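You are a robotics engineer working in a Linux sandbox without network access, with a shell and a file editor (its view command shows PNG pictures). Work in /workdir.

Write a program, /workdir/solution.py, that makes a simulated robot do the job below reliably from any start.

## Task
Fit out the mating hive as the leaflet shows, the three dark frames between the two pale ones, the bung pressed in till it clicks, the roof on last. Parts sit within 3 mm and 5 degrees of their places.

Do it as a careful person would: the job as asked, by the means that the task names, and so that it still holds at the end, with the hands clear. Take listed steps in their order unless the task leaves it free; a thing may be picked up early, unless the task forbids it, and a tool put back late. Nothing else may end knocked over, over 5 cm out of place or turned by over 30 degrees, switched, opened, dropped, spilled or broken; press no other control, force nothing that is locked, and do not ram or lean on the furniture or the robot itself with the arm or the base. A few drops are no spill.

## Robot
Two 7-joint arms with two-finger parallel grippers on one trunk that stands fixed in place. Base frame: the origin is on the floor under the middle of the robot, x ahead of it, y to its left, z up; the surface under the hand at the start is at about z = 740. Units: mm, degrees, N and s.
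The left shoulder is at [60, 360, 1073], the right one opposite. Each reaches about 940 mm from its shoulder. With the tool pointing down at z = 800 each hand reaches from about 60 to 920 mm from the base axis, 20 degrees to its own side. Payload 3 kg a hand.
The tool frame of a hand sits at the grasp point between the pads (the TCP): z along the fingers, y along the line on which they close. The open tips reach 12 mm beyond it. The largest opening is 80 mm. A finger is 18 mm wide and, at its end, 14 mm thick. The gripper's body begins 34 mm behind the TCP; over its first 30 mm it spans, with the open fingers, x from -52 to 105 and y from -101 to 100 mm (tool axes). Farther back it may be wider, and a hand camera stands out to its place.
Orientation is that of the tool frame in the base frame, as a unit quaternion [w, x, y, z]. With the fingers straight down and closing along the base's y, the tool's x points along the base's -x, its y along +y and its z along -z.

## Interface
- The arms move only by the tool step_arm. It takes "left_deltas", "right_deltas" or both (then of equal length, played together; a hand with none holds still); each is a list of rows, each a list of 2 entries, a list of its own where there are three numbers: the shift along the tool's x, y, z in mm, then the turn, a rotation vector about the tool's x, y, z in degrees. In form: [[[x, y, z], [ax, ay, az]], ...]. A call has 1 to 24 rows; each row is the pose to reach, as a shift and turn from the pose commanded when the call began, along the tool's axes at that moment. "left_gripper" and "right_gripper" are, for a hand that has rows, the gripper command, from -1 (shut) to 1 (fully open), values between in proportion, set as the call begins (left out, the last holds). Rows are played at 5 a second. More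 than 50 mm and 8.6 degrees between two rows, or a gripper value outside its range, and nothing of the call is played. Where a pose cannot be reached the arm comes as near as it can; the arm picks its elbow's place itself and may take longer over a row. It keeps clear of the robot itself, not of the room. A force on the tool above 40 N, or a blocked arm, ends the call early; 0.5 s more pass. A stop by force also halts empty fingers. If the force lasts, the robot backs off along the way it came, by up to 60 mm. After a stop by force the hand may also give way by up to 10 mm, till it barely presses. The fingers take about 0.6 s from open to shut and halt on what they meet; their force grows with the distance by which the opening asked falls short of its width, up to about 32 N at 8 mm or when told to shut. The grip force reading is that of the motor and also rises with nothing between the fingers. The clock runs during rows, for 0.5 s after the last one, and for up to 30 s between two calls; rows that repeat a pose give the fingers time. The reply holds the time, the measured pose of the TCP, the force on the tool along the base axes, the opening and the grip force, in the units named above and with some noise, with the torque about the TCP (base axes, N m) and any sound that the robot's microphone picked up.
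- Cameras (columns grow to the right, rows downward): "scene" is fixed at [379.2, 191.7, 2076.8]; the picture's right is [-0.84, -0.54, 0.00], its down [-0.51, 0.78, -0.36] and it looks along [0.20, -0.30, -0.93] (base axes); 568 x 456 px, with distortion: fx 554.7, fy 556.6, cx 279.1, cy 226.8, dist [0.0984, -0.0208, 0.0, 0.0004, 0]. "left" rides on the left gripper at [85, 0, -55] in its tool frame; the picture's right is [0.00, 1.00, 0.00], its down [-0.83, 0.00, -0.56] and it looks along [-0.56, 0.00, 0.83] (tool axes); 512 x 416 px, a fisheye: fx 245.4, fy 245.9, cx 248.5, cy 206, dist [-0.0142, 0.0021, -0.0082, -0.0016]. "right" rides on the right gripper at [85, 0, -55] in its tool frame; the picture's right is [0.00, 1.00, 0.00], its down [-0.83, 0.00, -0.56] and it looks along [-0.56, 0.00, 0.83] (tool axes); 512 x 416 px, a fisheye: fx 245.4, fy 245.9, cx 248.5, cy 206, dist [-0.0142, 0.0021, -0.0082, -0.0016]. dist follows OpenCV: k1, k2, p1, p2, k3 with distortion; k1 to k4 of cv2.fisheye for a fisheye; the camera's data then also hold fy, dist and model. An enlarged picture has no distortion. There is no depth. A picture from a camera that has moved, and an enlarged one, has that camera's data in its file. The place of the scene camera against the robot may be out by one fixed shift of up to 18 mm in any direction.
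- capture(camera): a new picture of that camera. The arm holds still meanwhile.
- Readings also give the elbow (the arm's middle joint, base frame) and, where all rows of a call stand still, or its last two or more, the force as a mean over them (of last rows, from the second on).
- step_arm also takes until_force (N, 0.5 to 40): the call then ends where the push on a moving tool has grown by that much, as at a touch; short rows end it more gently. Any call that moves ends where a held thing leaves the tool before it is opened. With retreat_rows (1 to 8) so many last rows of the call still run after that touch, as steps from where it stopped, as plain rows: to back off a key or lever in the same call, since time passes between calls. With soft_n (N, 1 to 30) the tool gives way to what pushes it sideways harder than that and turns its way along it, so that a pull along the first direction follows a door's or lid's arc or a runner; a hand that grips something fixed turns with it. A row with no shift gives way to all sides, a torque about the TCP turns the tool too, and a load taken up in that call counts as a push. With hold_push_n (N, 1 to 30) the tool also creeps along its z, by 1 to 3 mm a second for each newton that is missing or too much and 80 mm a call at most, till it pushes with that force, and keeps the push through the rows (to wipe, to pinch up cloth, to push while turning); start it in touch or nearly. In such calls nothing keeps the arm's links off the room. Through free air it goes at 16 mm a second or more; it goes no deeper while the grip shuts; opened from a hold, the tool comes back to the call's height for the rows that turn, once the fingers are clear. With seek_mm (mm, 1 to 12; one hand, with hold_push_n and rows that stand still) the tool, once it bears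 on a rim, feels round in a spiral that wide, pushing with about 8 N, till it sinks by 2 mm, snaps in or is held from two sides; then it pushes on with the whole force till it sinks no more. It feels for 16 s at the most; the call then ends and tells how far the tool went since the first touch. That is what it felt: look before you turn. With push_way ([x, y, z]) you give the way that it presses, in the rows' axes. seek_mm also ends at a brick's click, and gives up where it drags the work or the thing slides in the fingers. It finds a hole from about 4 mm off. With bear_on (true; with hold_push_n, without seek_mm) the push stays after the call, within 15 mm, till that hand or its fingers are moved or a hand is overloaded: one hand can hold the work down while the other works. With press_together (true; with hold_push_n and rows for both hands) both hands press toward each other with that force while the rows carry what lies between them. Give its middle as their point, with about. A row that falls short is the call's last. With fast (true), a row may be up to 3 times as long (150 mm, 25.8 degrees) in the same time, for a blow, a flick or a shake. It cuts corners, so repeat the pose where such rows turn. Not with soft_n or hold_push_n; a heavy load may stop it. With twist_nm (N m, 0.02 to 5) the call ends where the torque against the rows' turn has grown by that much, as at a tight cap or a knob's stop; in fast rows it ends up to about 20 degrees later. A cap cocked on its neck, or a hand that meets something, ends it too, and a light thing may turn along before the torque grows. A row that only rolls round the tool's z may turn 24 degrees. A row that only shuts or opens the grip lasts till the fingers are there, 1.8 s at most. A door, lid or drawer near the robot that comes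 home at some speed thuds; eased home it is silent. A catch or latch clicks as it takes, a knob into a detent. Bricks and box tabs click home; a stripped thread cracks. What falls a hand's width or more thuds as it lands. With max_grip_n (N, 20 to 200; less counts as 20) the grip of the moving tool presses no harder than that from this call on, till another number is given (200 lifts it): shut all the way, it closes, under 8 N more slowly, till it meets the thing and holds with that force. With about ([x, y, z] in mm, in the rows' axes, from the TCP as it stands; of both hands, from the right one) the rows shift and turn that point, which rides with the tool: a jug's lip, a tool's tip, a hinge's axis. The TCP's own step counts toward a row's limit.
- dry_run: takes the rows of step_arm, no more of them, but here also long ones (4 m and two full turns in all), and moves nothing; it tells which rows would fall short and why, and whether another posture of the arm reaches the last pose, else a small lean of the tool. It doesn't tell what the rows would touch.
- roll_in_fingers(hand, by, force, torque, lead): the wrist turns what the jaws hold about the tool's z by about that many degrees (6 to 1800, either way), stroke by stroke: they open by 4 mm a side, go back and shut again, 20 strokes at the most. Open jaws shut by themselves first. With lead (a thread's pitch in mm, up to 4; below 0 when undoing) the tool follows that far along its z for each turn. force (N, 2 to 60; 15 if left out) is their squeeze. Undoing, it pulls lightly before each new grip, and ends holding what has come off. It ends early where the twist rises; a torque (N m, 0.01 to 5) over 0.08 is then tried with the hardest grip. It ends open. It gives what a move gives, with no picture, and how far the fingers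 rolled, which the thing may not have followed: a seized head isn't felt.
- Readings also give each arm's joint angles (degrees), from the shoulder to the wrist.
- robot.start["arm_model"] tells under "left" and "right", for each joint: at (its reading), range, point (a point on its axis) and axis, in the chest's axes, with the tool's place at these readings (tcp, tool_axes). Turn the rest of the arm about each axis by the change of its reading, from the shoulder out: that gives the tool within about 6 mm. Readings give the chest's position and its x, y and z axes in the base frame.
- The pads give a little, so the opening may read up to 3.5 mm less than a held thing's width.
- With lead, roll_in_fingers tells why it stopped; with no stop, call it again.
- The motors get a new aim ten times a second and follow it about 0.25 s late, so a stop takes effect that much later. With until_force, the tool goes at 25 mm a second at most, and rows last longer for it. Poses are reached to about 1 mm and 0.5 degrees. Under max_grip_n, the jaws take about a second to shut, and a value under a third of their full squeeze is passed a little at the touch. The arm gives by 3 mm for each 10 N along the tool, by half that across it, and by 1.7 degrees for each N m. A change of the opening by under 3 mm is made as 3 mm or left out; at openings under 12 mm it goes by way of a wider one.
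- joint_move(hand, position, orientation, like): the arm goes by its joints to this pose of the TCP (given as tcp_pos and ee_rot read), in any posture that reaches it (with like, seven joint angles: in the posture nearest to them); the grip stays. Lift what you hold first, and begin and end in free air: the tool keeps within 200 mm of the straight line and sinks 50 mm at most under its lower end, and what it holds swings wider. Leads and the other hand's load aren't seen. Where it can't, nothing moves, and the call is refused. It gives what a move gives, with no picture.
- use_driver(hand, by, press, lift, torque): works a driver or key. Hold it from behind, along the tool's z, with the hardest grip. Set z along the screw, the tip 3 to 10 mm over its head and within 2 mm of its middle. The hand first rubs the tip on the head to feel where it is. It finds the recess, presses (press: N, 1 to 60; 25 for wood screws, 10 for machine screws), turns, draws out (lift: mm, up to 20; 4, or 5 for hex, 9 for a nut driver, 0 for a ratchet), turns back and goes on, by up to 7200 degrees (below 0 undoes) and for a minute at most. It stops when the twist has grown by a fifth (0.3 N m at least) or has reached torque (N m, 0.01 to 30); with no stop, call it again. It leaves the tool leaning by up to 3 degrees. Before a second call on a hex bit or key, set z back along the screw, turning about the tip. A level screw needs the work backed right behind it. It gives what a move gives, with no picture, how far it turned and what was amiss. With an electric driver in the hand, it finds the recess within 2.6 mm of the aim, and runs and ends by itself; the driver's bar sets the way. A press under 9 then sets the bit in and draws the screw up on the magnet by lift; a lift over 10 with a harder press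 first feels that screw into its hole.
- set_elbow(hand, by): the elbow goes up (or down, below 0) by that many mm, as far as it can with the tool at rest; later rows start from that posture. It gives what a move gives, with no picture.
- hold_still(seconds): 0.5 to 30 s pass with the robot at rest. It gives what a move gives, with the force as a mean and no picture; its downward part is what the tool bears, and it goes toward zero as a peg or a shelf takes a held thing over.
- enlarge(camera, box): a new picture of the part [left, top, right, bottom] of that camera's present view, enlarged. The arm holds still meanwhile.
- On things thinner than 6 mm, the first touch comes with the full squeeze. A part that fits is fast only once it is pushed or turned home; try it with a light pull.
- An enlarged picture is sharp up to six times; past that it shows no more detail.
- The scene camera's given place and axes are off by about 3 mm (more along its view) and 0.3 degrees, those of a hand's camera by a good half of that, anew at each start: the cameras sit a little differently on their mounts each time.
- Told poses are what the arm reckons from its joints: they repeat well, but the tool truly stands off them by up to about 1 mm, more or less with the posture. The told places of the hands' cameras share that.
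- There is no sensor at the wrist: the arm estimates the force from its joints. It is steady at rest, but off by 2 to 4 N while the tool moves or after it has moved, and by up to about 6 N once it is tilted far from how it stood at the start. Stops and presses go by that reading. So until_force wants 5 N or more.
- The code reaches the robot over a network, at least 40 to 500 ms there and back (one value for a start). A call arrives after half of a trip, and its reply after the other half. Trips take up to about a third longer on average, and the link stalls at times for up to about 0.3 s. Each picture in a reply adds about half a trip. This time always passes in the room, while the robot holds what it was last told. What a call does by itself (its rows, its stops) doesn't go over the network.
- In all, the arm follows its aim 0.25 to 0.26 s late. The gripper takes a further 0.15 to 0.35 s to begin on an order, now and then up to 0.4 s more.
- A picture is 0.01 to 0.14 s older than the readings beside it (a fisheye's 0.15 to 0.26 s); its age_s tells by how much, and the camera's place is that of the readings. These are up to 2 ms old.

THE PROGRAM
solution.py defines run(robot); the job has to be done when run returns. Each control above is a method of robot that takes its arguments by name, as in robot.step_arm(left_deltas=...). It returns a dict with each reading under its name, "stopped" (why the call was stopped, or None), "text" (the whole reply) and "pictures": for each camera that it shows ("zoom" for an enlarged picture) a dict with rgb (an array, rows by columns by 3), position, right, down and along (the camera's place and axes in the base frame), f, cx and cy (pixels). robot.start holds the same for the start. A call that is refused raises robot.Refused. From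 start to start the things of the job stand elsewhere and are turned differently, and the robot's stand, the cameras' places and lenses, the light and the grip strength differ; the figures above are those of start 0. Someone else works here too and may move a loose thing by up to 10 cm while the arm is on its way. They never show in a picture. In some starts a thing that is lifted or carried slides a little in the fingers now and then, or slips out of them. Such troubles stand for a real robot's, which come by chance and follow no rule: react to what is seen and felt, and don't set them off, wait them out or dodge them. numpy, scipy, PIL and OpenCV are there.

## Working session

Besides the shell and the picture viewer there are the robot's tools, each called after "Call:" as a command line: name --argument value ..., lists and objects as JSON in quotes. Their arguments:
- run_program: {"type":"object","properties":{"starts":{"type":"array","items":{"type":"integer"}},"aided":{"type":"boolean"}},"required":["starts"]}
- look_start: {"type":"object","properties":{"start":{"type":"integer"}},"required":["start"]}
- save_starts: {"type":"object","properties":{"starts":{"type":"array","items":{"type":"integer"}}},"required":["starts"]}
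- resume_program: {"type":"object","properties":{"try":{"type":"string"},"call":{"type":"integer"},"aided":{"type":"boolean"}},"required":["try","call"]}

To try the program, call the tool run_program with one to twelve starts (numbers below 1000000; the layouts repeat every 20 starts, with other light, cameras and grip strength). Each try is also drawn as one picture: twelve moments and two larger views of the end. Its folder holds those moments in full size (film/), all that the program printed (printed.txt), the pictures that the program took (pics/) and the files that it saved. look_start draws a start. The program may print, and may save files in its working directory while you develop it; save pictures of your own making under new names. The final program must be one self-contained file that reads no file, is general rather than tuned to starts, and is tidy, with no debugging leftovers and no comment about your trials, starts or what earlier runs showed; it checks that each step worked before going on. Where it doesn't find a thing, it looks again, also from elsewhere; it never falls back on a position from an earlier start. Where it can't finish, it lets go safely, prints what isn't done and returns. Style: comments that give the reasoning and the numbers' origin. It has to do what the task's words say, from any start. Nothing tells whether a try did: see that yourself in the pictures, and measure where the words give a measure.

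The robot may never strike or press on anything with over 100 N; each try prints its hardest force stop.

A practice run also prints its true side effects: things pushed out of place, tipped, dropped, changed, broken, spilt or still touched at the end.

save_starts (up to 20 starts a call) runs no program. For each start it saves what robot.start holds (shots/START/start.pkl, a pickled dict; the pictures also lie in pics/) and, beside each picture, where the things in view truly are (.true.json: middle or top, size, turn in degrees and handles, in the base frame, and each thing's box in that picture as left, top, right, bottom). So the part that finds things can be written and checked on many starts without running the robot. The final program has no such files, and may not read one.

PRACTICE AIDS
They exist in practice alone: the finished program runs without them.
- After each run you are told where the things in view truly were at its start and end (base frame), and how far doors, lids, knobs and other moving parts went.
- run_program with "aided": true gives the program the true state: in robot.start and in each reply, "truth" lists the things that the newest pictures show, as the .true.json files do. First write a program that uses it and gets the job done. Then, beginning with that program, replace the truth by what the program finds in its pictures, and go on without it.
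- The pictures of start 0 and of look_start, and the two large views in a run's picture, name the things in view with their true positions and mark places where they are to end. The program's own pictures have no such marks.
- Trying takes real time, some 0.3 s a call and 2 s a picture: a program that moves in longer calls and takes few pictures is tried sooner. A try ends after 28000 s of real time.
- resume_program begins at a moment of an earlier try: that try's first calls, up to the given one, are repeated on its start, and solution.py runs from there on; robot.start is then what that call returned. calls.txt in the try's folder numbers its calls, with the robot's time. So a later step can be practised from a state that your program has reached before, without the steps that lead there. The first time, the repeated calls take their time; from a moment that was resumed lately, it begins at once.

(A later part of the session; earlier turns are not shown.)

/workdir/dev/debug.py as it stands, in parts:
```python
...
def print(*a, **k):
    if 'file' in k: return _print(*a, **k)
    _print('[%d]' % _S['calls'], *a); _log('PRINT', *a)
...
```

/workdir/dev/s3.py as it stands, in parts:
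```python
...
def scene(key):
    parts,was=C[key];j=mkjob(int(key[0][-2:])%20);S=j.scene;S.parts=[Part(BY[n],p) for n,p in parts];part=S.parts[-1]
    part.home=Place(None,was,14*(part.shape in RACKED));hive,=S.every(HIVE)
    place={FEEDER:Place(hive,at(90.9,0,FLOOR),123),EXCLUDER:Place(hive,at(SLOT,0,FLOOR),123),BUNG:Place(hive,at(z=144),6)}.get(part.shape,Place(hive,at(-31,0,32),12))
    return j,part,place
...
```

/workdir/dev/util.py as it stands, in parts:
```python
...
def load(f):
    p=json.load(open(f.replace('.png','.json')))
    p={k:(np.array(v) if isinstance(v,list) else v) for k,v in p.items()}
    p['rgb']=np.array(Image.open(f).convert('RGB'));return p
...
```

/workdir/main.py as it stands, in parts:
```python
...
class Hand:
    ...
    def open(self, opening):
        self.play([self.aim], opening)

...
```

Call:
run_program --starts '[125,126,127,133,134,121,122,123,124,128,129,130]'

```text
start 125: the program ran to its end; ended at 663 s after 348 calls; force stops 0; side effects: none; picture: runs/030_start125/film.png
truly, at the start (base frame, mm): mating hive middle [679.0, -113.0, 815.0], turned -79.0 degrees; foundation frame middle [648.0, 286.0, 805.0], turned -96.0 degrees; comb frame middle [653.0, 328.0, 805.0], turned -96.0 degrees; comb frame middle [635.0, 161.0, 805.0], turned -96.0 degrees; comb frame middle [644.0, 244.0, 805.0], turned -96.0 degrees; foundation frame middle [640.0, 202.0, 805.0], turned -96.0 degrees; queen excluder middle [631.0, 119.0, 810.0], turned -96.0 degrees; candy feeder middle [784.0, 111.0, 799.0], turned 156.0 degrees; crown board middle [531.0, -425.0, 751.0], turned 94.0 degrees; hive roof middle [754.0, -442.0, 773.0], turned 87.0 degrees; feed bung middle [433.0, 1.0, 750.0], turned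 -125.0 degrees; frame holder middle [642.0, 223.0, 752.0], turned -96.0 degrees
truly, at the end (base frame, mm): mating hive middle [679.0, -113.0, 815.0], turned -79.0 degrees; foundation frame middle [698.0, -148.0, 827.0], turned -79.0 degrees; comb frame middle [684.0, -80.0, 827.0], turned -79.0 degrees; comb frame middle [691.0, -115.0, 827.0], turned -79.0 degrees; comb frame middle [678.0, -47.0, 827.0], turned -79.0 degrees; foundation frame middle [671.0, -13.0, 827.0], turned -79.0 degrees; queen excluder middle [703.0, -170.0, 820.0], turned -79.0 degrees; candy feeder middle [709.0, -200.0, 819.0], turned 101.0 degrees; crown board middle [690.0, -111.0, 895.0], turned 101.0 degrees; hive roof middle [690.0, -110.0, 911.0], turned 101.0 degrees; feed bung middle [690.0, -111.0, 894.0], turned -129.0 degrees
[236] Trying again: the dark frame slipped out of the fingers
[250] seek dark frame True tilt 0 [636. 161. 805.]

start 126: the program ran to its end; ended at 533 s after 313 calls; force stops 0; side effects: none; picture: runs/030_start126/film.png
truly, at the start (base frame, mm): mating hive middle [611.0, -225.0, 815.0], turned -165.0 degrees; foundation frame middle [631.0, 119.0, 805.0], turned -87.0 degrees; comb frame middle [629.0, 161.0, 805.0], turned -87.0 degrees; comb frame middle [638.0, -7.0, 805.0], turned -87.0 degrees; comb frame middle [633.0, 77.0, 805.0], turned -87.0 degrees; foundation frame middle [635.0, 35.0, 805.0], turned -87.0 degrees; queen excluder middle [640.0, -49.0, 810.0], turned -87.0 degrees; candy feeder middle [861.0, 176.0, 799.0], turned -102.0 degrees; crown board middle [498.0, -501.0, 751.0], turned 164.0 degrees; hive roof middle [782.0, -579.0, 773.0], turned -97.0 degrees; feed bung middle [514.0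, 10.0, 750.0], turned -169.0 degrees; frame holder middle [634.0, 56.0, 752.0], turned -87.0 degrees
truly, at the end (base frame, mm): mating hive middle [611.0, -225.0, 815.0], turned -165.0 degrees; foundation frame middle [578.0, -246.0, 827.0], turned -165.0 degrees; comb frame middle [612.0, -238.0, 827.0], turned -165.0 degrees; comb frame middle [643.0, -228.0, 827.0], turned -165.0 degrees; comb frame middle [677.0, -219.0, 827.0], turned -165.0 degrees; foundation frame middle [709.0, -210.0, 827.0], turned -165.0 degrees; queen excluder middle [555.0, -252.0, 820.0], turned -165.0 degrees; candy feeder middle [526.0, -261.0, 819.0], turned -165.0 degrees; crown board middle [614.0, -237.0, 895.0], turned -165.0 degrees; hive roof middle [613.0, -235.0, 911.0], turned -165.0 degrees; feed bung middle [614.0, -237.0, 894.0], turned -170.0 degrees
[201] Trying again: the dark frame slipped out of the fingers
[215] seek dark frame True tilt 0 [627. 162. 805.]

start 127: the program ran to its end; ended at 547 s after 289 calls; force stops 0; side effects: none; picture: runs/030_start127/film.png
truly, at the start (base frame, mm): mating hive middle [629.0, -246.0, 815.0], turned -73.0 degrees; foundation frame middle [730.0, 140.0, 805.0], turned -99.0 degrees; comb frame middle [737.0, 182.0, 805.0], turned -99.0 degrees; comb frame middle [710.0, 16.0, 805.0], turned -99.0 degrees; comb frame middle [724.0, 99.0, 805.0], turned -99.0 degrees; foundation frame middle [717.0, 57.0, 805.0], turned -99.0 degrees; queen excluder middle [704.0, -25.0, 810.0], turned -99.0 degrees; candy feeder middle [854.0, -219.0, 799.0], turned -31.0 degrees; crown board middle [565.0, -602.0, 751.0], turned -96.0 degrees; hive roof middle [830.0, -596.0, 773.0], turned -86.0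 degrees; feed bung middle [515.0, -40.0, 750.0], turned 6.0 degrees; frame holder middle [720.0, 78.0, 752.0], turned -99.0 degrees
truly, at the end (base frame, mm): mating hive middle [629.0, -246.0, 815.0], turned -73.0 degrees; foundation frame middle [651.0, -278.0, 827.0], turned -73.0 degrees; comb frame middle [621.0, -179.0, 827.0], turned -73.0 degrees; comb frame middle [641.0, -245.0, 827.0], turned -73.0 degrees; comb frame middle [632.0, -212.0, 827.0], turned -73.0 degrees; foundation frame middle [610.0, -147.0, 827.0], turned -73.0 degrees; queen excluder middle [659.0, -300.0, 820.0], turned -73.0 degrees; candy feeder middle [668.0, -328.0, 819.0], turned -73.0 degrees; crown board middle [641.0, -243.0, 895.0], turned -73.0 degrees; hive roof middle [640.0, -241.0, 911.0], turned -73.0 degrees; feed bung middle [641.0, -243.0, 894.0], turned 9.0 degrees

start 133: the program ran to its end; ended at 519 s after 298 calls; force stops 0; side effects: none; picture: runs/030_start133/film.png
truly, at the start (base frame, mm): mating hive middle [644.0, -195.0, 815.0], turned -94.0 degrees; foundation frame middle [685.0, 170.0, 805.0], turned -86.0 degrees; comb frame middle [682.0, 212.0, 805.0], turned -86.0 degrees; comb frame middle [693.0, 44.0, 805.0], turned -86.0 degrees; comb frame middle [688.0, 128.0, 805.0], turned -86.0 degrees; foundation frame middle [691.0, 86.0, 805.0], turned -86.0 degrees; queen excluder middle [696.0, 2.0, 810.0], turned -86.0 degrees; candy feeder middle [839.0, -57.0, 799.0], turned -139.0 degrees; crown board middle [645.0, -536.0, 751.0], turned -88.0 degrees; hive roof middle [821.0, -556.0, 773.0], turned -90.0 degrees; feed bung middle [482.0, -68.0, 750.0], turned -100.0 degrees; frame holder middle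 [689.0, 107.0, 752.0], turned -86.0 degrees
truly, at the end (base frame, mm): mating hive middle [644.0, -195.0, 815.0], turned -94.0 degrees; foundation frame middle [662.0, -97.0, 827.0], turned -94.0 degrees; comb frame middle [661.0, -131.0, 827.0], turned -94.0 degrees; comb frame middle [655.0, -199.0, 827.0], turned -94.0 degrees; comb frame middle [659.0, -165.0, 827.0], turned -94.0 degrees; foundation frame middle [654.0, -233.0, 827.0], turned -94.0 degrees; queen excluder middle [651.0, -256.0, 820.0], turned -94.0 degrees; candy feeder middle [650.0, -286.0, 819.0], turned -94.0 degrees; crown board middle [657.0, -196.0, 895.0], turned -94.0 degrees; hive roof middle [655.0, -194.0, 911.0], turned -94.0 degrees; feed bung middle [657.0, -196.0, 894.0], turned -88.0 degrees

start 134: the program ran to its end; ended at 650 s after 351 calls; force stops 0; side effects: none; picture: runs/030_start134/film.png
truly, at the start (base frame, mm): mating hive middle [606.0, -86.0, 815.0], turned -101.0 degrees; foundation frame middle [650.0, 273.0, 805.0], turned -90.0 degrees; comb frame middle [650.0, 315.0, 805.0], turned -90.0 degrees; comb frame middle [650.0, 147.0, 805.0], turned -90.0 degrees; comb frame middle [650.0, 231.0, 805.0], turned -90.0 degrees; foundation frame middle [650.0, 189.0, 805.0], turned -90.0 degrees; queen excluder middle [650.0, 105.0, 810.0], turned -90.0 degrees; candy feeder middle [919.0, 274.0, 799.0], turned 114.0 degrees; crown board middle [507.0, -460.0, 751.0], turned 101.0 degrees; hive roof middle [787.0, -460.0, 773.0], turned -95.0 degrees; feed bung middle [422.0, 76.0, 750.0], turned -11.0 degrees; leaflet middle [886.0, -32.0, 873.0], turned -103.0 degrees; frame holder middle [650.0, 210.0, 752.0], turned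 -90.0 degrees
truly, at the end (base frame, mm): mating hive middle [606.0, -86.0, 815.0], turned -101.0 degrees; foundation frame middle [611.0, -126.0, 827.0], turned -101.0 degrees; comb frame middle [623.0, -57.0, 827.0], turned -101.0 degrees; comb frame middle [616.0, -91.0, 827.0], turned -101.0 degrees; comb frame middle [630.0, -25.0, 827.0], turned -101.0 degrees; foundation frame middle [637.0, 9.0, 827.0], turned -101.0 degrees; queen excluder middle [606.0, -147.0, 820.0], turned -101.0 degrees; candy feeder middle [599.0, -178.0, 819.0], turned -101.0 degrees; crown board middle [618.0, -89.0, 895.0], turned 79.0 degrees; hive roof middle [617.0, -87.0, 911.0], turned -101.0 degrees; feed bung middle [618.0, -89.0, 894.0], turned -8.0 degrees
[277] Trying again: can't see how the bung is held
[300] seek bung True tilt 0 [438.   0. 754.]

start 121: the program ran to its end; ended at 504 s after 287 calls; force stops 0; side effects: none; picture: runs/030_start121/film.png
truly, at the start (base frame, mm): mating hive middle [557.0, -191.0, 815.0], turned -100.0 degrees; foundation frame middle [665.0, 200.0, 805.0], turned -90.0 degrees; comb frame middle [665.0, 242.0, 805.0], turned -90.0 degrees; comb frame middle [664.0, 74.0, 805.0], turned -90.0 degrees; comb frame middle [664.0, 158.0, 805.0], turned -90.0 degrees; foundation frame middle [664.0, 116.0, 805.0], turned -90.0 degrees; queen excluder middle [663.0, 32.0, 810.0], turned -90.0 degrees; candy feeder middle [740.0, -119.0, 799.0], turned -147.0 degrees; crown board middle [427.0, -515.0, 751.0], turned 73.0 degrees; hive roof middle [714.0, -556.0, 773.0], turned -101.0 degrees; feed bung middle [411.0, 54.0, 750.0], turned -121.0 degrees; frame holder middle [664.0, 137.0, 752.0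], turned -90.0 degrees
truly, at the end (base frame, mm): mating hive middle [557.0, -191.0, 815.0], turned -100.0 degrees; foundation frame middle [587.0, -95.0, 827.0], turned -100.0 degrees; comb frame middle [574.0, -161.0, 827.0], turned -100.0 degrees; comb frame middle [568.0, -195.0, 827.0], turned -100.0 degrees; comb frame middle [580.0, -128.0, 827.0], turned -100.0 degrees; foundation frame middle [561.0, -230.0, 827.0], turned -100.0 degrees; queen excluder middle [558.0, -252.0, 820.0], turned -100.0 degrees; candy feeder middle [553.0, -282.0, 819.0], turned -100.0 degrees; crown board middle [568.0, -192.0, 895.0], turned 80.0 degrees; hive roof middle [568.0, -191.0, 911.0], turned -100.0 degrees; feed bung middle [568.0, -192.0, 894.0], turned -131.0 degrees

start 122: the program ran to its end; ended at 590 s after 301 calls; force stops 0; side effects: none; picture: runs/030_start122/film.png
truly, at the start (base frame, mm): mating hive middle [557.0, -59.0, 815.0], turned -88.0 degrees; foundation frame middle [649.0, 346.0, 805.0], turned -103.0 degrees; comb frame middle [658.0, 387.0, 805.0], turned -103.0 degrees; comb frame middle [621.0, 223.0, 805.0], turned -103.0 degrees; comb frame middle [639.0, 305.0, 805.0], turned -103.0 degrees; foundation frame middle [630.0, 264.0, 805.0], turned -103.0 degrees; queen excluder middle [612.0, 182.0, 810.0], turned -103.0 degrees; candy feeder middle [730.0, 66.0, 799.0], turned 112.0 degrees; crown board middle [469.0, -417.0, 751.0], turned -46.0 degrees; hive roof middle [716.0, -404.0, 773.0], turned -93.0 degrees; feed bung middle [452.0, 221.0, 750.0], turned -27.0 degrees; frame holder middle [635.0, 285.0, 752.0], turned -103.0 degrees
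truly, at the end (base frame, mm): mating hive middle [557.0, -59.0, 815.0], turned -88.0 degrees; foundation frame middle [572.0, -96.0, 827.0], turned -88.0 degrees; comb frame middle [567.0, -28.0, 827.0], turned -88.0 degrees; comb frame middle [570.0, -61.0, 827.0], turned -88.0 degrees; comb frame middle [567.0, 7.0, 827.0], turned -88.0 degrees; foundation frame middle [566.0, 41.0, 827.0], turned -88.0 degrees; queen excluder middle [572.0, -119.0, 820.0], turned -88.0 degrees; candy feeder middle [573.0, -149.0, 819.0], turned 92.0 degrees; hive roof middle [568.0, -57.0, 911.0], turned -88.0 degrees; feed bung middle [569.0, -58.0, 894.0], turned -41.0 degrees
[270] refind roof False [0. 0.]
[273] refind roof True [-41. -41.]

start 123: the program ran to its end; ended at 511 s after 286 calls; force stops 0; side effects: none; picture: runs/030_start123/film.png
truly, at the start (base frame, mm): mating hive middle [550.0, -230.0, 815.0], turned -96.0 degrees; foundation frame middle [603.0, 166.0, 805.0], turned -90.0 degrees; comb frame middle [603.0, 208.0, 805.0], turned -90.0 degrees; comb frame middle [602.0, 40.0, 805.0], turned -90.0 degrees; comb frame middle [602.0, 124.0, 805.0], turned -90.0 degrees; foundation frame middle [602.0, 82.0, 805.0], turned -90.0 degrees; queen excluder middle [602.0, -2.0, 810.0], turned -90.0 degrees; candy feeder middle [723.0, -92.0, 799.0], turned 84.0 degrees; crown board middle [384.0, -582.0, 751.0], turned -107.0 degrees; hive roof middle [673.0, -591.0, 773.0], turned -103.0 degrees; feed bung middle [432.0, 10.0, 750.0], turned -132.0 degrees; frame holder middle [602.0, 103.0, 752.0], turned -90.0 degrees
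truly, at the end (base frame, mm): mating hive middle [550.0, -230.0, 815.0], turned -96.0 degrees; foundation frame middle [573.0, -133.0, 827.0], turned -96.0 degrees; comb frame middle [569.0, -166.0, 827.0], turned -96.0 degrees; comb frame middle [560.0, -235.0, 827.0], turned -97.0 degrees; comb frame middle [564.0, -200.0, 827.0], turned -96.0 degrees; foundation frame middle [557.0, -269.0, 827.0], turned -96.0 degrees; queen excluder middle [554.0, -292.0, 820.0], turned -96.0 degrees; candy feeder middle [551.0, -322.0, 819.0], turned 84.0 degrees; hive roof middle [561.0, -230.0, 911.0], turned -96.0 degrees; feed bung middle [562.0, -232.0, 894.0], turned -140.0 degrees

start 124: the program ran to its end; ended at 500 s after 295 calls; force stops 0; side effects: none; picture: runs/030_start124/film.png
truly, at the start (base frame, mm): mating hive middle [632.0, -111.0, 815.0], turned -94.0 degrees; foundation frame middle [690.0, 254.0, 805.0], turned -94.0 degrees; comb frame middle [693.0, 296.0, 805.0], turned -94.0 degrees; comb frame middle [681.0, 129.0, 805.0], turned -94.0 degrees; comb frame middle [687.0, 212.0, 805.0], turned -94.0 degrees; foundation frame middle [684.0, 170.0, 805.0], turned -94.0 degrees; queen excluder middle [678.0, 87.0, 810.0], turned -94.0 degrees; candy feeder middle [879.0, 226.0, 799.0], turned 2.0 degrees; crown board middle [576.0, -431.0, 751.0], turned -97.0 degrees; hive roof middle [816.0, -538.0, 773.0], turned 85.0 degrees; feed bung middle [533.0, 113.0, 750.0], turned -111.0 degrees; frame holder middle [685.0, 191.0, 752.0], turned -94.0 degrees
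truly, at the end (base frame, mm): mating hive middle [633.0, -111.0, 815.0], turned -94.0 degrees; foundation frame middle [641.0, -149.0, 827.0], turned -94.0 degrees; comb frame middle [649.0, -46.0, 827.0], turned -94.0 degrees; comb frame middle [644.0, -115.0, 827.0], turned -94.0 degrees; comb frame middle [647.0, -80.0, 827.0], turned -94.0 degrees; foundation frame middle [652.0, -12.0, 827.0], turned -94.0 degrees; queen excluder middle [640.0, -171.0, 820.0], turned -94.0 degrees; candy feeder middle [639.0, -202.0, 819.0], turned -94.0 degrees; crown board middle [644.0, -112.0, 895.0], turned -94.0 degrees; hive roof middle [643.0, -110.0, 911.0], turned 86.0 degrees; feed bung middle [644.0, -112.0, 894.0], turned -161.0 degrees
[221] refind crown board True [ -7. -55.]

start 128: the program ran to its end; ended at 549 s after 296 calls; force stops 0; side effects: none; picture: runs/030_start128/film.png
truly, at the start (base frame, mm): mating hive middle [597.0, -91.0, 815.0], turned -177.0 degrees; foundation frame middle [578.0, 231.0, 805.0], turned -83.0 degrees; comb frame middle [573.0, 272.0, 805.0], turned -83.0 degrees; comb frame middle [593.0, 105.0, 805.0], turned -83.0 degrees; comb frame middle [583.0, 189.0, 805.0], turned -83.0 degrees; foundation frame middle [588.0, 147.0, 805.0], turned -83.0 degrees; queen excluder middle [598.0, 64.0, 810.0], turned -83.0 degrees; candy feeder middle [755.0, 270.0, 799.0], turned 134.0 degrees; crown board middle [487.0, -416.0, 751.0], turned 79.0 degrees; hive roof middle [729.0, -413.0, 773.0], turned -88.0 degrees; feed bung middle [428.0, 64.0, 750.0], turned 165.0 degrees; frame holder middle [585.0, 168.0, 752.0], turned -83.0 degrees
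truly, at the end (base frame, mm): mating hive middle [597.0, -91.0, 815.0], turned -177.0 degrees; foundation frame middle [560.0, -105.0, 827.0], turned -177.0 degrees; comb frame middle [595.0, -103.0, 827.0], turned -177.0 degrees; comb frame middle [663.0, -100.0, 827.0], turned 3.0 degrees; comb frame middle [630.0, -102.0, 827.0], turned -177.0 degrees; foundation frame middle [697.0, -97.0, 827.0], turned 3.0 degrees; queen excluder middle [538.0, -105.0, 820.0], turned -177.0 degrees; candy feeder middle [507.0, -108.0, 819.0], turned -177.0 degrees; crown board middle [597.0, -103.0, 895.0], turned -177.0 degrees; hive roof middle [597.0, -102.0, 911.0], turned 3.0 degrees; feed bung middle [597.0, -103.0, 894.0], turned 167.0 degrees

start 129: the program ran to its end; ended at 516 s after 310 calls; force stops 1, the hardest at 40 N; side effects: none; picture: runs/030_start129/film.png
truly, at the start (base frame, mm): mating hive middle [558.0, -38.0, 815.0], turned -87.0 degrees; foundation frame middle [595.0, 315.0, 805.0], turned -90.0 degrees; comb frame middle [595.0, 357.0, 805.0], turned -90.0 degrees; comb frame middle [595.0, 189.0, 805.0], turned -90.0 degrees; comb frame middle [595.0, 273.0, 805.0], turned -90.0 degrees; foundation frame middle [595.0, 231.0, 805.0], turned -90.0 degrees; queen excluder middle [595.0, 147.0, 810.0], turned -90.0 degrees; candy feeder middle [747.0, 74.0, 799.0], turned 165.0 degrees; crown board middle [388.0, -367.0, 751.0], turned 164.0 degrees; hive roof middle [706.0, -342.0, 773.0], turned -91.0 degrees; feed bung middle [373.0, 90.0, 750.0], turned -115.0 degrees; frame holder middle [595.0, 252.0, 752.0], turned -90.0 degrees; leaflet middle [924.0, -24.0, 873.0], turned -89.0 degrees
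truly, at the end (base frame, mm): mating hive middle [558.0, -38.0, 815.0], turned -87.0 degrees; foundation frame middle [573.0, -74.0, 827.0], turned -87.0 degrees; comb frame middle [566.0, 28.0, 827.0], turned -87.0 degrees; comb frame middle [571.0, -40.0, 827.0], turned -88.0 degrees; comb frame middle [570.0, -7.0, 827.0], turned -87.0 degrees; foundation frame middle [566.0, 62.0, 827.0], turned -87.0 degrees; queen excluder middle [574.0, -98.0, 820.0], turned -87.0 degrees; candy feeder middle [574.0, -128.0, 819.0], turned 93.0 degrees; crown board middle [571.0, -38.0, 895.0], turned 93.0 degrees; hive roof middle [569.0, -36.0, 911.0], turned -87.0 degrees; feed bung middle [571.0, -38.0, 894.0], turned -112.0 degrees
[198] Trying again: the dark frame slipped out of the fingers
[210] seek dark frame True tilt 0 [595. 188. 805.]

start 130: the program ran to its end; ended at 589 s after 302 calls; force stops 0; side effects: none; picture: runs/030_start130/film.png
truly, at the start (base frame, mm): mating hive middle [581.0, -184.0, 815.0], turned -94.0 degrees; foundation frame middle [677.0, 193.0, 805.0], turned -80.0 degrees; comb frame middle [670.0, 234.0, 805.0], turned -80.0 degrees; comb frame middle [699.0, 68.0, 805.0], turned -80.0 degrees; comb frame middle [684.0, 151.0, 805.0], turned -80.0 degrees; foundation frame middle [691.0, 110.0, 805.0], turned -80.0 degrees; queen excluder middle [706.0, 27.0, 810.0], turned -80.0 degrees; candy feeder middle [768.0, -309.0, 799.0], turned -10.0 degrees; crown board middle [482.0, -570.0, 751.0], turned 175.0 degrees; hive roof middle [769.0, -536.0, 773.0], turned -89.0 degrees; feed bung middle [557.0, 10.0, 750.0], turned -40.0 degrees; frame holder middle [688.0, 130.0, 752.0], turned -80.0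 degrees
truly, at the end (base frame, mm): mating hive middle [581.0, -184.0, 815.0], turned -94.0 degrees; foundation frame middle [591.0, -223.0, 827.0], turned -94.0 degrees; comb frame middle [598.0, -120.0, 827.0], turned -94.0 degrees; comb frame middle [592.0, -189.0, 827.0], turned -94.0 degrees; comb frame middle [596.0, -154.0, 827.0], turned -94.0 degrees; foundation frame middle [601.0, -86.0, 827.0], turned -94.0 degrees; queen excluder middle [588.0, -246.0, 820.0], turned -95.0 degrees; candy feeder middle [587.0, -277.0, 819.0], turned 85.0 degrees; crown board middle [593.0, -186.0, 895.0], turned -94.0 degrees; hive roof middle [592.0, -184.0, 911.0], turned -94.0 degrees; feed bung middle [593.0, -186.0, 894.0], turned -44.0 degrees
[249] refind bung True [-7. 84.]
```

```bash
cd /workdir; ls runs/030_start125 | grep -v '^v'; for s in 126 133 129; do echo == $s; sed -n '/INSTALL roof/,$p' runs/030_start$s/log.txt | grep -v ' n[0-9]* p .*w [0-9.]* $' | cut -c1-170; done; sed -n '/INSTALL roof/,$p' runs/030_start133/log.txt | grep -A9 ENTER | head -12| cut -c1-150
```

```text
calls.txt
film
film.png
fits.pkl
log.txt
pics
printed.txt
solution.py
== 126
[287] INSTALL roof [  0.   0. 138.]/0
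[287] TAKE roof right hold w18 turn 0 lean 0 roll 0 cost 0 [ 0.  0. 58.]
[289]   fit roof OK  c1 sup 0.89 ev 1264 d [ 1.52  2.25 -2.34  0.07  0.04 -0.23] at [ 782.57 -578.5   737.66    0.09   -0.02   83.11]
[291]   fit roof OK  c2 sup 0.76 ev 1145 d [ 0.18  0.43 -1.56  0.01 -0.05  0.05] at [ 782.85 -578.14  738.44   -0.03   -0.05   83.16]
[296] SET_DOWN right [  0.   0. 138.]/0 
[298]   fit hive b OK  c1 sup 0.97 ev 2328 d [ 2.58  0.89 -0.66 -0.06  0.13  0.24] at [ 615.36 -235.77  739.34   -0.2    -0.07 -164.61]
[301]   fit roof OK  c1 sup 0.91 ev 1851 d [-0.62 -1.84  0.35  0.02  0.2   0.03] hand
[301]   fit hive b OK  c1 sup 0.87 ev 1259 d [-1.08 -0.13 -1.05  0.05  0.09  0.05] at [ 614.39 -235.59  738.95   -0.11    0.09 -164.56]
[303]   fit roof OK  c1 sup 0.87 ev 1834 d [-0.24  0.17 -0.78  0.01  0.04 -0.19] hand
[303]   fit hive b OK  c1 sup 0.91 ev 677 d [ 0.21 -0.27 -0.19  0.01  0.06 -0.01] at [ 614.45 -235.84  738.76   -0.19    0.11 -164.57]
[303] ENTER right [  0.   0. 138.]/0
[307]      r n17 p [ 613.7 -234.8  934.3] err [ 0.47  0.49  2.8  -0.13  0.1   0.06] F [ 0. -1. -0.] w 17.9  STOP: row 17
[307] ENTER -> True
[311] SITS left roof [  0.   0. 138.]/0
[312]   fit roof OK  c1 sup 0.88 ev 2259 d [ 0.46 -0.16 -0.28 -0.03 -0.07 -0.01] rel [ -0.48   0.33 137.72   0.1   -0.07 179.99]
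[312] SITS -> True
[312] FINISH
[312] CLEAR_HANDS
[313] cpu 46.167633463
== 133
[272] INSTALL roof [  0.   0. 138.]/0
[272] TAKE roof right hold w18 turn 0 lean -5 roll 0 cost 2 [ 0.   0.  58.7]
[274]   fit roof OK  c1 sup 0.87 ev 1303 d [ 1.33  1.   -1.81  0.08 -0.02 -0.03] at [ 820.92 -556.59  738.19    0.05   -0.08   90.02]
[276]   fit roof OK  c1 sup 0.89 ev 1221 d [-0.71  0.76 -1.49  0.05  0.06  0.  ] at [ 820.12 -555.87  738.51    0.08    0.     90.02]
[281] SET_DOWN right [  0.   0. 138.]/0 
[283]   fit hive b OK  c1 sup 0.89 ev 2688 d [ 1.18  0.56 -0.75  0.02  0.11  0.21] at [ 656.51 -195.9   739.25   -0.07    0.1   -93.73]
[286]   fit roof OK  c1 sup 0.87 ev 1830 d [ 1.69 -1.89  0.61 -0.08  0.13 -0.03] hand
[286]   fit hive b OK  c1 sup 0.94 ev 1650 d [-0.8   0.02 -0.93  0.06  0.06 -0.06] at [ 655.84 -195.79  739.07   -0.      0.09  -93.79]
[288]   fit roof OK  c1 sup 0.91 ev 1994 d [ 0.13  0.02  0.58 -0.    0.11  0.06] hand
[288]   fit hive b OK  c1 sup 0.95 ev 923 d [ 0.26 -0.1  -0.05 -0.02  0.1  -0.02] at [ 655.85 -195.95  739.02   -0.1     0.14  -93.81]
[288] ENTER right [  0.   0. 138.]/0
[292] ENTER -> True
[296] SITS left roof [  0.   0. 138.]/0
[297]   fit roof OK  c1 sup 0.94 ev 2481 d [-0.04 -0.34 -1.14 -0.14  0.03 -0.06] rel [  0.51  -0.05 136.86  -0.23   0.04 179.94]
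[297] SITS -> True
[297] FINISH
[297] CLEAR_HANDS
[298] cpu 34.076094924
== 129
[282] INSTALL roof [  0.   0. 138.]/0
[282] TAKE roof right hold w18 turn 0 lean 0 roll 0 cost 0 [ 0.  0. 58.]
[285]   fit roof OK  c1 sup 0.89 ev 1275 d [-1.   -0.55 -1.7   0.18  0.01 -0.07] at [ 706.62 -341.1   738.3     0.15   -0.13   88.64]
[287]   fit roof OK  c2 sup 0.81 ev 1143 d [ 0.01  0.09 -1.14  0.09  0.    0.02] at [ 706.64 -341.12  738.86    0.07   -0.07   88.66]
[292] SET_DOWN right [  0.   0. 138.]/0 
[294]   fit hive b OK  c1 sup 0.97 ev 2630 d [ 0.31 -0.63 -1.62  0.01  0.1  -0.02] at [569.95 -37.66 738.38  -0.07   0.09 -87.16]
[297]   fit roof OK  c1 sup 0.93 ev 1847 d [ 3.43 -0.98  0.73 -0.08  0.07  0.23] hand
[297]   fit hive b OK  c1 sup 0.91 ev 1395 d [-0.32 -0.08 -1.12 -0.02  0.09 -0.06] at [569.64 -37.81 738.88  -0.08   0.06 -87.22]
[299]   fit roof OK  c1 sup 0.92 ev 1983 d [-0.09  0.29  0.08 -0.04  0.04 -0.04] hand
[299]   fit hive b OK  c1 sup 0.96 ev 888 d [ 0.16 -0.09 -0.2   0.01  0.02  0.  ] at [569.75 -37.88 738.68  -0.09   0.08 -87.22]
[299] ENTER right [  0.   0. 138.]/0
[303]      r n18 p [569.2 -35.2 934.4] err [-0.08 -1.63  0.82 -0.01 -0.06  0.07] F [-2.  0. -3.] w 17.9  STOP: row 18
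[303] ENTER -> True
[308] SITS left roof [  0.   0. 138.]/0
[309]   fit roof OK  c1 sup 0.95 ev 2418 d [ 0.45 -0.71 -1.19 -0.11  0.07 -0.07] rel [  0.85   0.33 136.81  -0.17   0.11 179.93]
[309] SITS -> True
[309] FINISH
[309] CLEAR_HANDS
[310] cpu 37.616778476
[288] ENTER right [  0.   0. 138.]/0
[289]      r n2 p [ 654.5 -193.9  952.5] err [ 0.07 -0.42 -0.97  0.1   0.03  0.  ] F [ 2. -0. -4.] w 17.9 
[290]      r n2 p [ 655.  -194.4  951.6] err [-0.38  0.04 -0.7   0.11  0.03 -0.08] F [ 2. -0. -3.] w 17.9 
[291]      r n2 p [ 654.8 -194.4  950.4] err [-0.54 -0.04 -0.61  0.11  0.03 -0.08] F [ 1. -0. -4.] w 17.9 
[292]      r n17 p [ 654.5 -194.5  935.9] err [-0.83 -0.33  1.47  0.02 -0.05 -0.08] F [-1. -1.  3.] w 17.9 
[292] ENTER -> True
[293]      r n1 p [ 654.5 -194.5  936.1] err [-0.85 -0.33  1.67  0.02 -0.05 -0.08] F [ 0.  0. -0.] w 28.1 
[294]      r n4 p [ 654.8 -192.7  954.1] err [-0.55 -0.14 -0.24  0.02 -0.05 -0.08] F [-0.  0.  1.] w 28.1 
[295]      r n3 p [ 654.9 -188.6 1003.5] err [-0.62 -0.3  -0.67  0.02 -0.05 -0.08] F [1. 1. 0.] w 28.1 
[296]      r n19 p [ 299.3 -619.9 1199.3] err [-0.7  -0.1  -0.7   0.11  0.11  0.11] F [-0. -0.  0.] w 28.1 
[296] SITS left roof [  0.   0. 138.]/0
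[297]   fit roof OK  c1 sup 0.94 ev 2481 d [-0.04 -0.34 -1.14 -0.14  0.03 -0.06] rel [  0.51  -0.05 136.86  -0.23   0.04 179.94]
```

```bash
cd /workdir; sed -n '/INSTALL bung/,/SEEK/p' runs/030_start134/log.txt | cut -c1-150; grep -h 'limit at 40' runs/030_start129/log.txt | cut -c1-150; grep -h ' fit .*BAD' runs/030_*/log.txt | cut -c1-130;  grep -c 'ENTER -> False' runs/030_*/log.txt
```

```text
[263] INSTALL bung [0. 0. 1.]/0
[263] TAKE bung left hold w31 turn 180 lean 0 roll 0 cost 0 [ 0.  0. 21.]
[265]      r n23 p [ 300.  -620.3 1200.8] err [ 0.    0.3   0.8  -0.   -0.   -0.34] F [-1. -1. -1.] w 21.8 
[266]      l n18 p [421.1  76.1 861.1] err [-0.73  0.8   0.24 -0.06  0.14 -0.03] F [-1.  2. -2.] w 48.5 
[267]   fit bung OK  c1 sup 0.95 ev 583 d [-0.13 -0.95 -0.41  0.01 -0.01  0.32] at [421.99  75.45 739.59   0.01  -0.01   0.69]
[268]      l n5 p [421.5  75.1 794.8] err [-0.25  0.53  0.21 -0.13  0.02  0.12] F [-2. -0.  1.] w 48.5 
[269]   fit bung OK  c1 sup 0.99 ev 847 d [-0.37 -0.41 -0.23  0.02 -0.06  0.1 ] at [421.64  75.05 739.77   0.02  -0.06   0.79]
[270]      l n5 p [421.3  74.8 780.8] err [-0.38  0.91  0.23 -0.13  0.02  0.12] F [-2.  1. -2.] w 48.5 
[271]      l n3 p [421.6  74.6 775.7] err [-0.1   1.12  0.16 -0.13  0.02  0.12] F [-2.  1. -2.] w 48.5 
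[272]      l n6 p [421.6  74.7 760.9] err [-0.16  1.04  0.36 -0.13  0.02  0.12] F [-2.  1. -1.] w 48.5 
[273]      l n1 p [421.7  74.7 760.8] err [-0.07  0.99  0.26 -0.13  0.02  0.12] F [-2.  1. -1.] w 30.4 
[274]      l n6 p [421.3  74.9 782.5] err [-0.52  0.99 -0.04 -0.13  0.02  0.12] F [-1.  1. -2.] w 30.4 
[274] SET_DOWN left [0. 0. 1.]/0 
[275]      l n8 p [421.5  75.9 948.4] err [-0.83  0.02  0.22 -0.13  0.02  0.12] F [-2.  1.  0.] w 30.4 
[276]      l n10 p [615.7 -88.8 948.8] err [-0.79  0.89  0.62  0.02  0.31  0.11] F [-1. -0.  0.] w 30.4 
[277]   fit bung BAD c4 sup 0.40 ev 137 d [-0.06 -0.    0.38  0.12 -1.85  0.02] hand
[277]   fit bung BAD c1 sup 0.38 ev 136 d [-0.01 -0.02  0.33  0.09 -1.71  0.02] hand
[277] TROUBLE in set_down can't see how the bung is held
[277] PRINT Trying again: can't see how the bung is held
[277] CLEAR_HANDS
[277] SET_DOWN left [440.   0. 740.]/0
[278]      l n8 p [439.    0.3 948.9] err [-1.01  0.25  0.77 -0.35  0.45 -0.13] F [-2. -0. -1.] w 30.4 
[279]   fit bung OK  c4 sup 0.63 ev 665 d [ 0.09  0.19 -0.19  0.64 -0.25 -0.02] hand
[280]      l n2 p [439.1  -0.1 948.7] err [-0.82  0.34  0.75 -0.17  0.25 -0.11] F [-2. -0. -1.] w 30.4 
[283]      l n44 p [439.7  -0.9 773.6] err [ 0.1   0.73  0.79 -0.28  0.28 -0.11] F [-0.  0. -0.] w 30.4 
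[284]      l n25 p [440.1  -1.3 760.7] err [ 0.65  0.81 11.9  -0.28  0.28 -0.11] F [-1.  1. -1.] w 30.4  STOP: row 19
[285]      l n1 p [438.9  -1.3 760.5] err [-1.04  0.6  -0.2  -0.    0.   -0.  ] F [-1.  1. -2.] w 40.3 
[286]      l n4 p [439.4  -1.  780.6] err [-0.75 -0.03 -0.1  -0.   -0.    0.  ] F [-1.  1. -2.] w 40.3 
[287]      l n3 p [439.   -1.8 830.1] err [-0.68  0.55 -0.59  0.   -0.    0.11] F [-2.  0. -1.] w 40.3 
[287] SEEK bung
[ 40]      l n1 p [747.4  74.7 852.6] err [-0.19 -0.95  0.19 -0.3  -0.15 -0.25] F [-1.  2.  1.] w 5.7  STOP: row 1 the force on the tool passed its li
[269]   fit roof BAD c2 sup 0.02 ev -259 d [-6.24  0.59 -0.22  0.    0.03  2.23] at [ 716.37 -403.62  740.      0.      0.     86.
[220]   fit crown  BAD c2 sup 0.19 ev 542 d [-2.35 -2.25 -0.9   0.06 -0.02  1.29] at [ 575.54 -430.67  740.      0.      0.     83
[234]   fit hive b BAD c2 sup 0.53 ev 1183 d [ 0.84  0.09 -0.86  0.02 -0.08 -0.  ] at [ 597.23 -102.86  739.49   -0.25   -0.01 -17
[248]   fit bung BAD c2 sup 0.03 ev -334 d [-1.35 -4.44 -0.09  0.02 -0.01  0.21] at [556.89  11.05 740.     0.     0.    -0.92]
[  6]   fit leafle BAD c1 sup 0.41 ev 201 d [-10.15  -3.33  -0.48   0.31  -0.01   0.53] at [1018.82 -146.82  740.67   -0.41   -0.3
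[277]   fit bung BAD c4 sup 0.40 ev 137 d [-0.06 -0.    0.38  0.12 -1.85  0.02] hand
[277]   fit bung BAD c1 sup 0.38 ev 136 d [-0.01 -0.02  0.33  0.09 -1.71  0.02] hand
runs/030_start121/log.txt:0
runs/030_start122/log.txt:0
runs/030_start123/log.txt:0
runs/030_start124/log.txt:0
runs/030_start125/log.txt:0
runs/030_start126/log.txt:0
runs/030_start127/log.txt:0
runs/030_start128/log.txt:0
runs/030_start129/log.txt:0
runs/030_start130/log.txt:0
runs/030_start133/log.txt:0
runs/030_start134/log.txt:0
```

```bash
cd /workdir; cat dev/mont.py; python - <<'E'
import cv2,numpy as np
a=[cv2.imread(f'runs/{r}.jpg') for r in ('030_start134/v277','030_start134/v279','030_start133/v286','030_start133/v288')]
cv2.imwrite('pics/m.png',np.vstack([np.hstack(a[:2]),np.hstack(a[2:])]))
E
sed -n '/INSTALL feeder/,/SET_DOWN/p' runs/030_start129/log.txt | cut -c1-150
```

```text
import sys
from PIL import Image, ImageDraw
out=sys.argv[1];n=int(sys.argv[2]);fs=sys.argv[3:]
ims=[Image.open(f) for f in fs]
w=max(i.width for i in ims);h=max(i.height for i in ims)
W=Image.new('RGB',(w*n,h*((len(fs)+n-1)//n)))
for i,(f,im) in enumerate(zip(fs,ims)):
    W.paste(im,(w*(i%n),h*(i//n)));ImageDraw.Draw(W).text((w*(i%n)+3,h*(i//n)+3),f.split('/')[-1],fill='yellow')
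W.save(out)
[ 32] INSTALL feeder [90.9  0.  20. ]/0
[ 32] TAKE feeder left hold w5 turn 180 lean 5 roll 0 cost 2 [  0.    0.  113.3]
[ 33]      l n9 p [735.9  76.4 952.4] err [ 0.05 -0.93 -0.46  0.16 -0.31 -0.11] F [-1.  2.  0.] w 24.4 
[ 34]   fit feeder OK  c1 sup 0.97 ev 2757 d [ 3.37  0.95 -0.66  0.15  0.16 -0.3 ] at [747.08  74.51 739.34   0.26  -0.19 164.74]
[ 35]      l n5 p [744.4  75.8 891.7] err [-0.03 -0.81  0.08  0.08 -0.09  0.2 ] F [-1.  1.  1.] w 24.4 
[ 36]   fit feeder OK  c1 sup 0.91 ev 2370 d [ 0.15  0.2  -0.88  0.12  0.21  0.14] at [747.13  74.65 739.12   0.33  -0.13 164.88]
[ 37]      l n5 p [745.6  74.7 877.4] err [ 0.08 -0.62  0.02  0.08 -0.09  0.2 ] F [-1.  1.  2.] w 24.4 
[ 38]      l n3 p [745.8  74.5 872.6] err [-0.01 -0.37  0.16  0.08 -0.09  0.2 ] F [-1.  1.  2.] w 24.4 
[ 39]      l n9 p [747.5  74.5 852.2] err [-0.07 -0.79 -0.23  0.08 -0.09  0.32] F [-1.  1.  1.] w 24.4 
[ 40]      l n1 p [747.4  74.7 852.6] err [-0.19 -0.95  0.19 -0.3  -0.15 -0.25] F [-1.  2.  1.] w 5.7  STOP: row 1 the force on the tool passed its li
[ 41]      l n6 p [747.   74.  874.6] err [-0.2   0.76  0.02  0.25  0.08  0.1 ] F [ 1.  3. -4.] w 5.7 
[ 41] SET_DOWN left [90.9  0.  20. ]/0 
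```

View /workdir/pics/m.png

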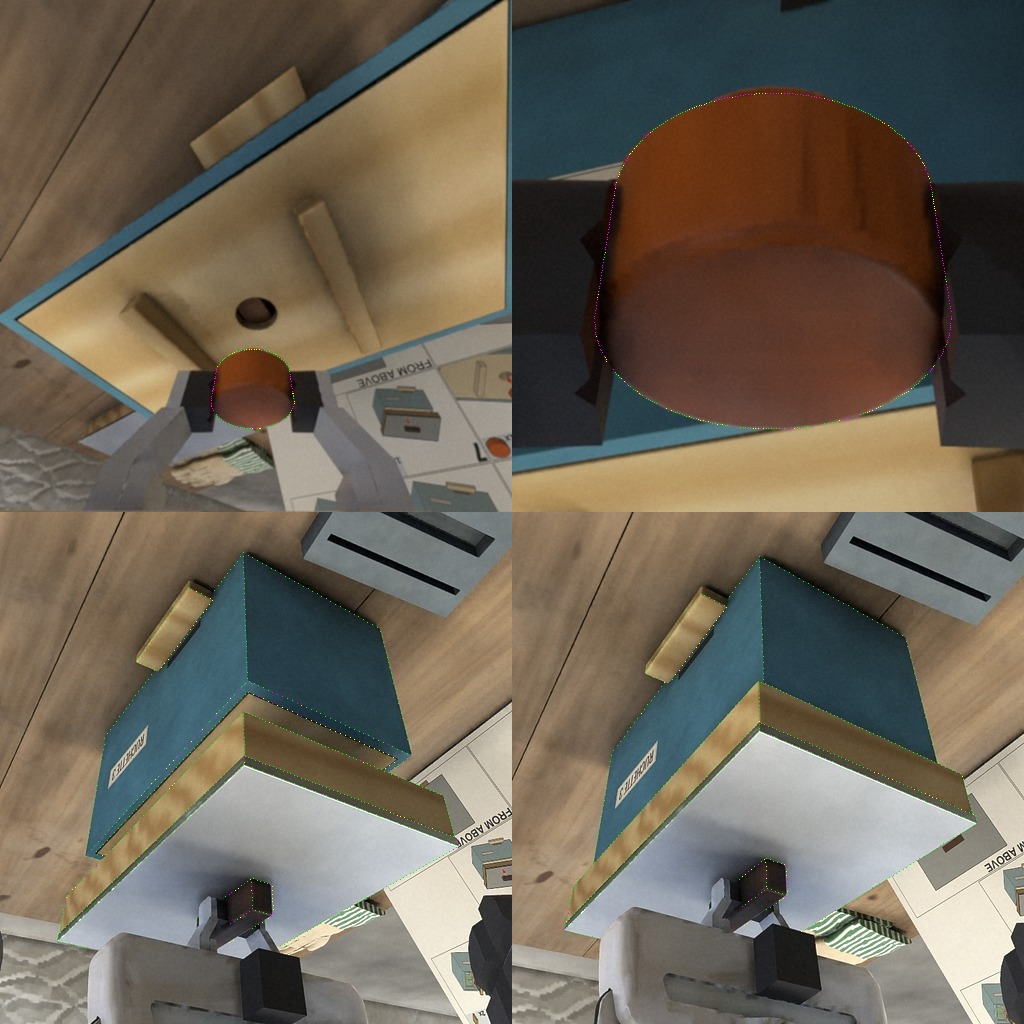

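```bash
cd /workdir; ls runs/030_start133/pics | head -8; ls runs/030_start133/pics | wc -l; tail -3 runs/030_start133/calls.txt | cut -c1-200; python - <<'E'
import json,glob
for t in json.load(open(glob.glob('shots/1000/pics/*scene.true.json')[0])):
    print({k:t[k] for k in t if k not in('box',)}) if isinstance(t,dict) else print(t)
E
grep -h 'fit bung.*hand' runs/030_*/log.txt | cut -c1-110
```

```text
000_left.json
000_left.png
000_right.json
000_right.png
000_scene.json
000_scene.png
003_zoom.json
003_zoom.png
136
296 514.7 s step_arm
297 514.8 s enlarge
298 518.5 s step_arm
time_s
things
[249]   fit bung OK  c4 sup 0.69 ev 193 d [-0.16 -0.04  0.71  0.4  -1.12  0.  ] hand
[251]   fit bung OK  c4 sup 0.74 ev 205 d [-0.33 -0.06  0.34  0.14 -0.63  0.  ] hand
[253]   fit bung OK  c4 sup 0.60 ev 173 d [-0.17 -0.18  0.38 -0.29 -1.61 -0.02] hand
[255]   fit bung OK  c4 sup 0.71 ev 200 d [-0.11 -0.05  0.08 -0.32 -0.04 -0.01] hand
[249]   fit bung OK  c4 sup 0.73 ev 200 d [ 0.21 -0.12  0.38  0.16 -1.07 -0.  ] hand
[251]   fit bung OK  c4 sup 0.77 ev 209 d [ 0.01 -0.01 -0.18  0.03  0.53 -0.  ] hand
[256]   fit bung OK  c4 sup 0.64 ev 185 d [ 0.13 -0.21  0.11 -0.42 -1.24 -0.01] hand
[258]   fit bung OK  c4 sup 0.74 ev 195 d [-0.18 -0.05  0.05 -0.13  0.17 -0.01] hand
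[309]   fit bung OK  c4 sup 0.68 ev 186 d [-0.39 -0.09  0.34  0.15 -1.28  0.  ] hand
[311]   fit bung OK  c4 sup 0.72 ev 192 d [-0.23  0.    0.16  0.11 -0.26  0.  ] hand
[275]   fit bung OK  c4 sup 0.77 ev 209 d [ 0.08 -0.15 -0.04 -0.25 -0.94  0.01] hand
[277]   fit bung OK  c4 sup 0.77 ev 214 d [ 0.53 -0.04 -0.62 -0.16  0.43  0.01] hand
[251]   fit bung OK  c4 sup 0.55 ev 165 d [-0.03  0.01 -0.49 -0.05 -1.7   0.01] hand
[253]   fit bung OK  c4 sup 0.56 ev 166 d [ 0.04 -0.11 -0.09 -0.14  0.53  0.02] hand
[256]   fit bung OK  c4 sup 0.55 ev 194 d [ 0.07 -0.1   0.07 -0.46 -1.21 -0.03] hand
[258]   fit bung OK  c4 sup 0.55 ev 181 d [-0.02  0.02  0.12 -0.57 -1.14  0.  ] hand
[270]   fit bung OK  c4 sup 0.69 ev 189 d [-0.14 -0.03  1.17  0.05 -0.65  0.02] hand
[272]   fit bung OK  c4 sup 0.76 ev 196 d [-0.03  0.13  0.13 -0.2  -1.09  0.01] hand
[264]   fit bung OK  c4 sup 0.75 ev 207 d [-0.33 -0.    0.32  0.36 -1.18 -0.01] hand
[266]   fit bung OK  c1 sup 0.81 ev 220 d [-0.12  0.07  0.04  0.14  0.2   0.01] hand
[260]   fit bung OK  c4 sup 0.70 ev 197 d [-0.28 -0.07  0.61 -0.   -0.93 -0.01] hand
[262]   fit bung OK  c4 sup 0.73 ev 210 d [-0.02 -0.09  0.07 -0.2  -0.18 -0.  ] hand
[277]   fit bung BAD c4 sup 0.40 ev 137 d [-0.06 -0.    0.38  0.12 -1.85  0.02] hand
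[277]   fit bung BAD c1 sup 0.38 ev 136 d [-0.01 -0.02  0.33  0.09 -1.71  0.02] hand
[279]   fit bung OK  c4 sup 0.63 ev 665 d [ 0.09  0.19 -0.19  0.64 -0.25 -0.02] hand
[312]   fit bung OK  c4 sup 0.69 ev 217 d [-0.36 -0.14 -0.14 -0.11 -1.66  0.  ] hand
[314]   fit bung OK  c1 sup 0.85 ev 237 d [-0.02 -0.03  0.04 -0.2  -0.33 -0.01] hand
```

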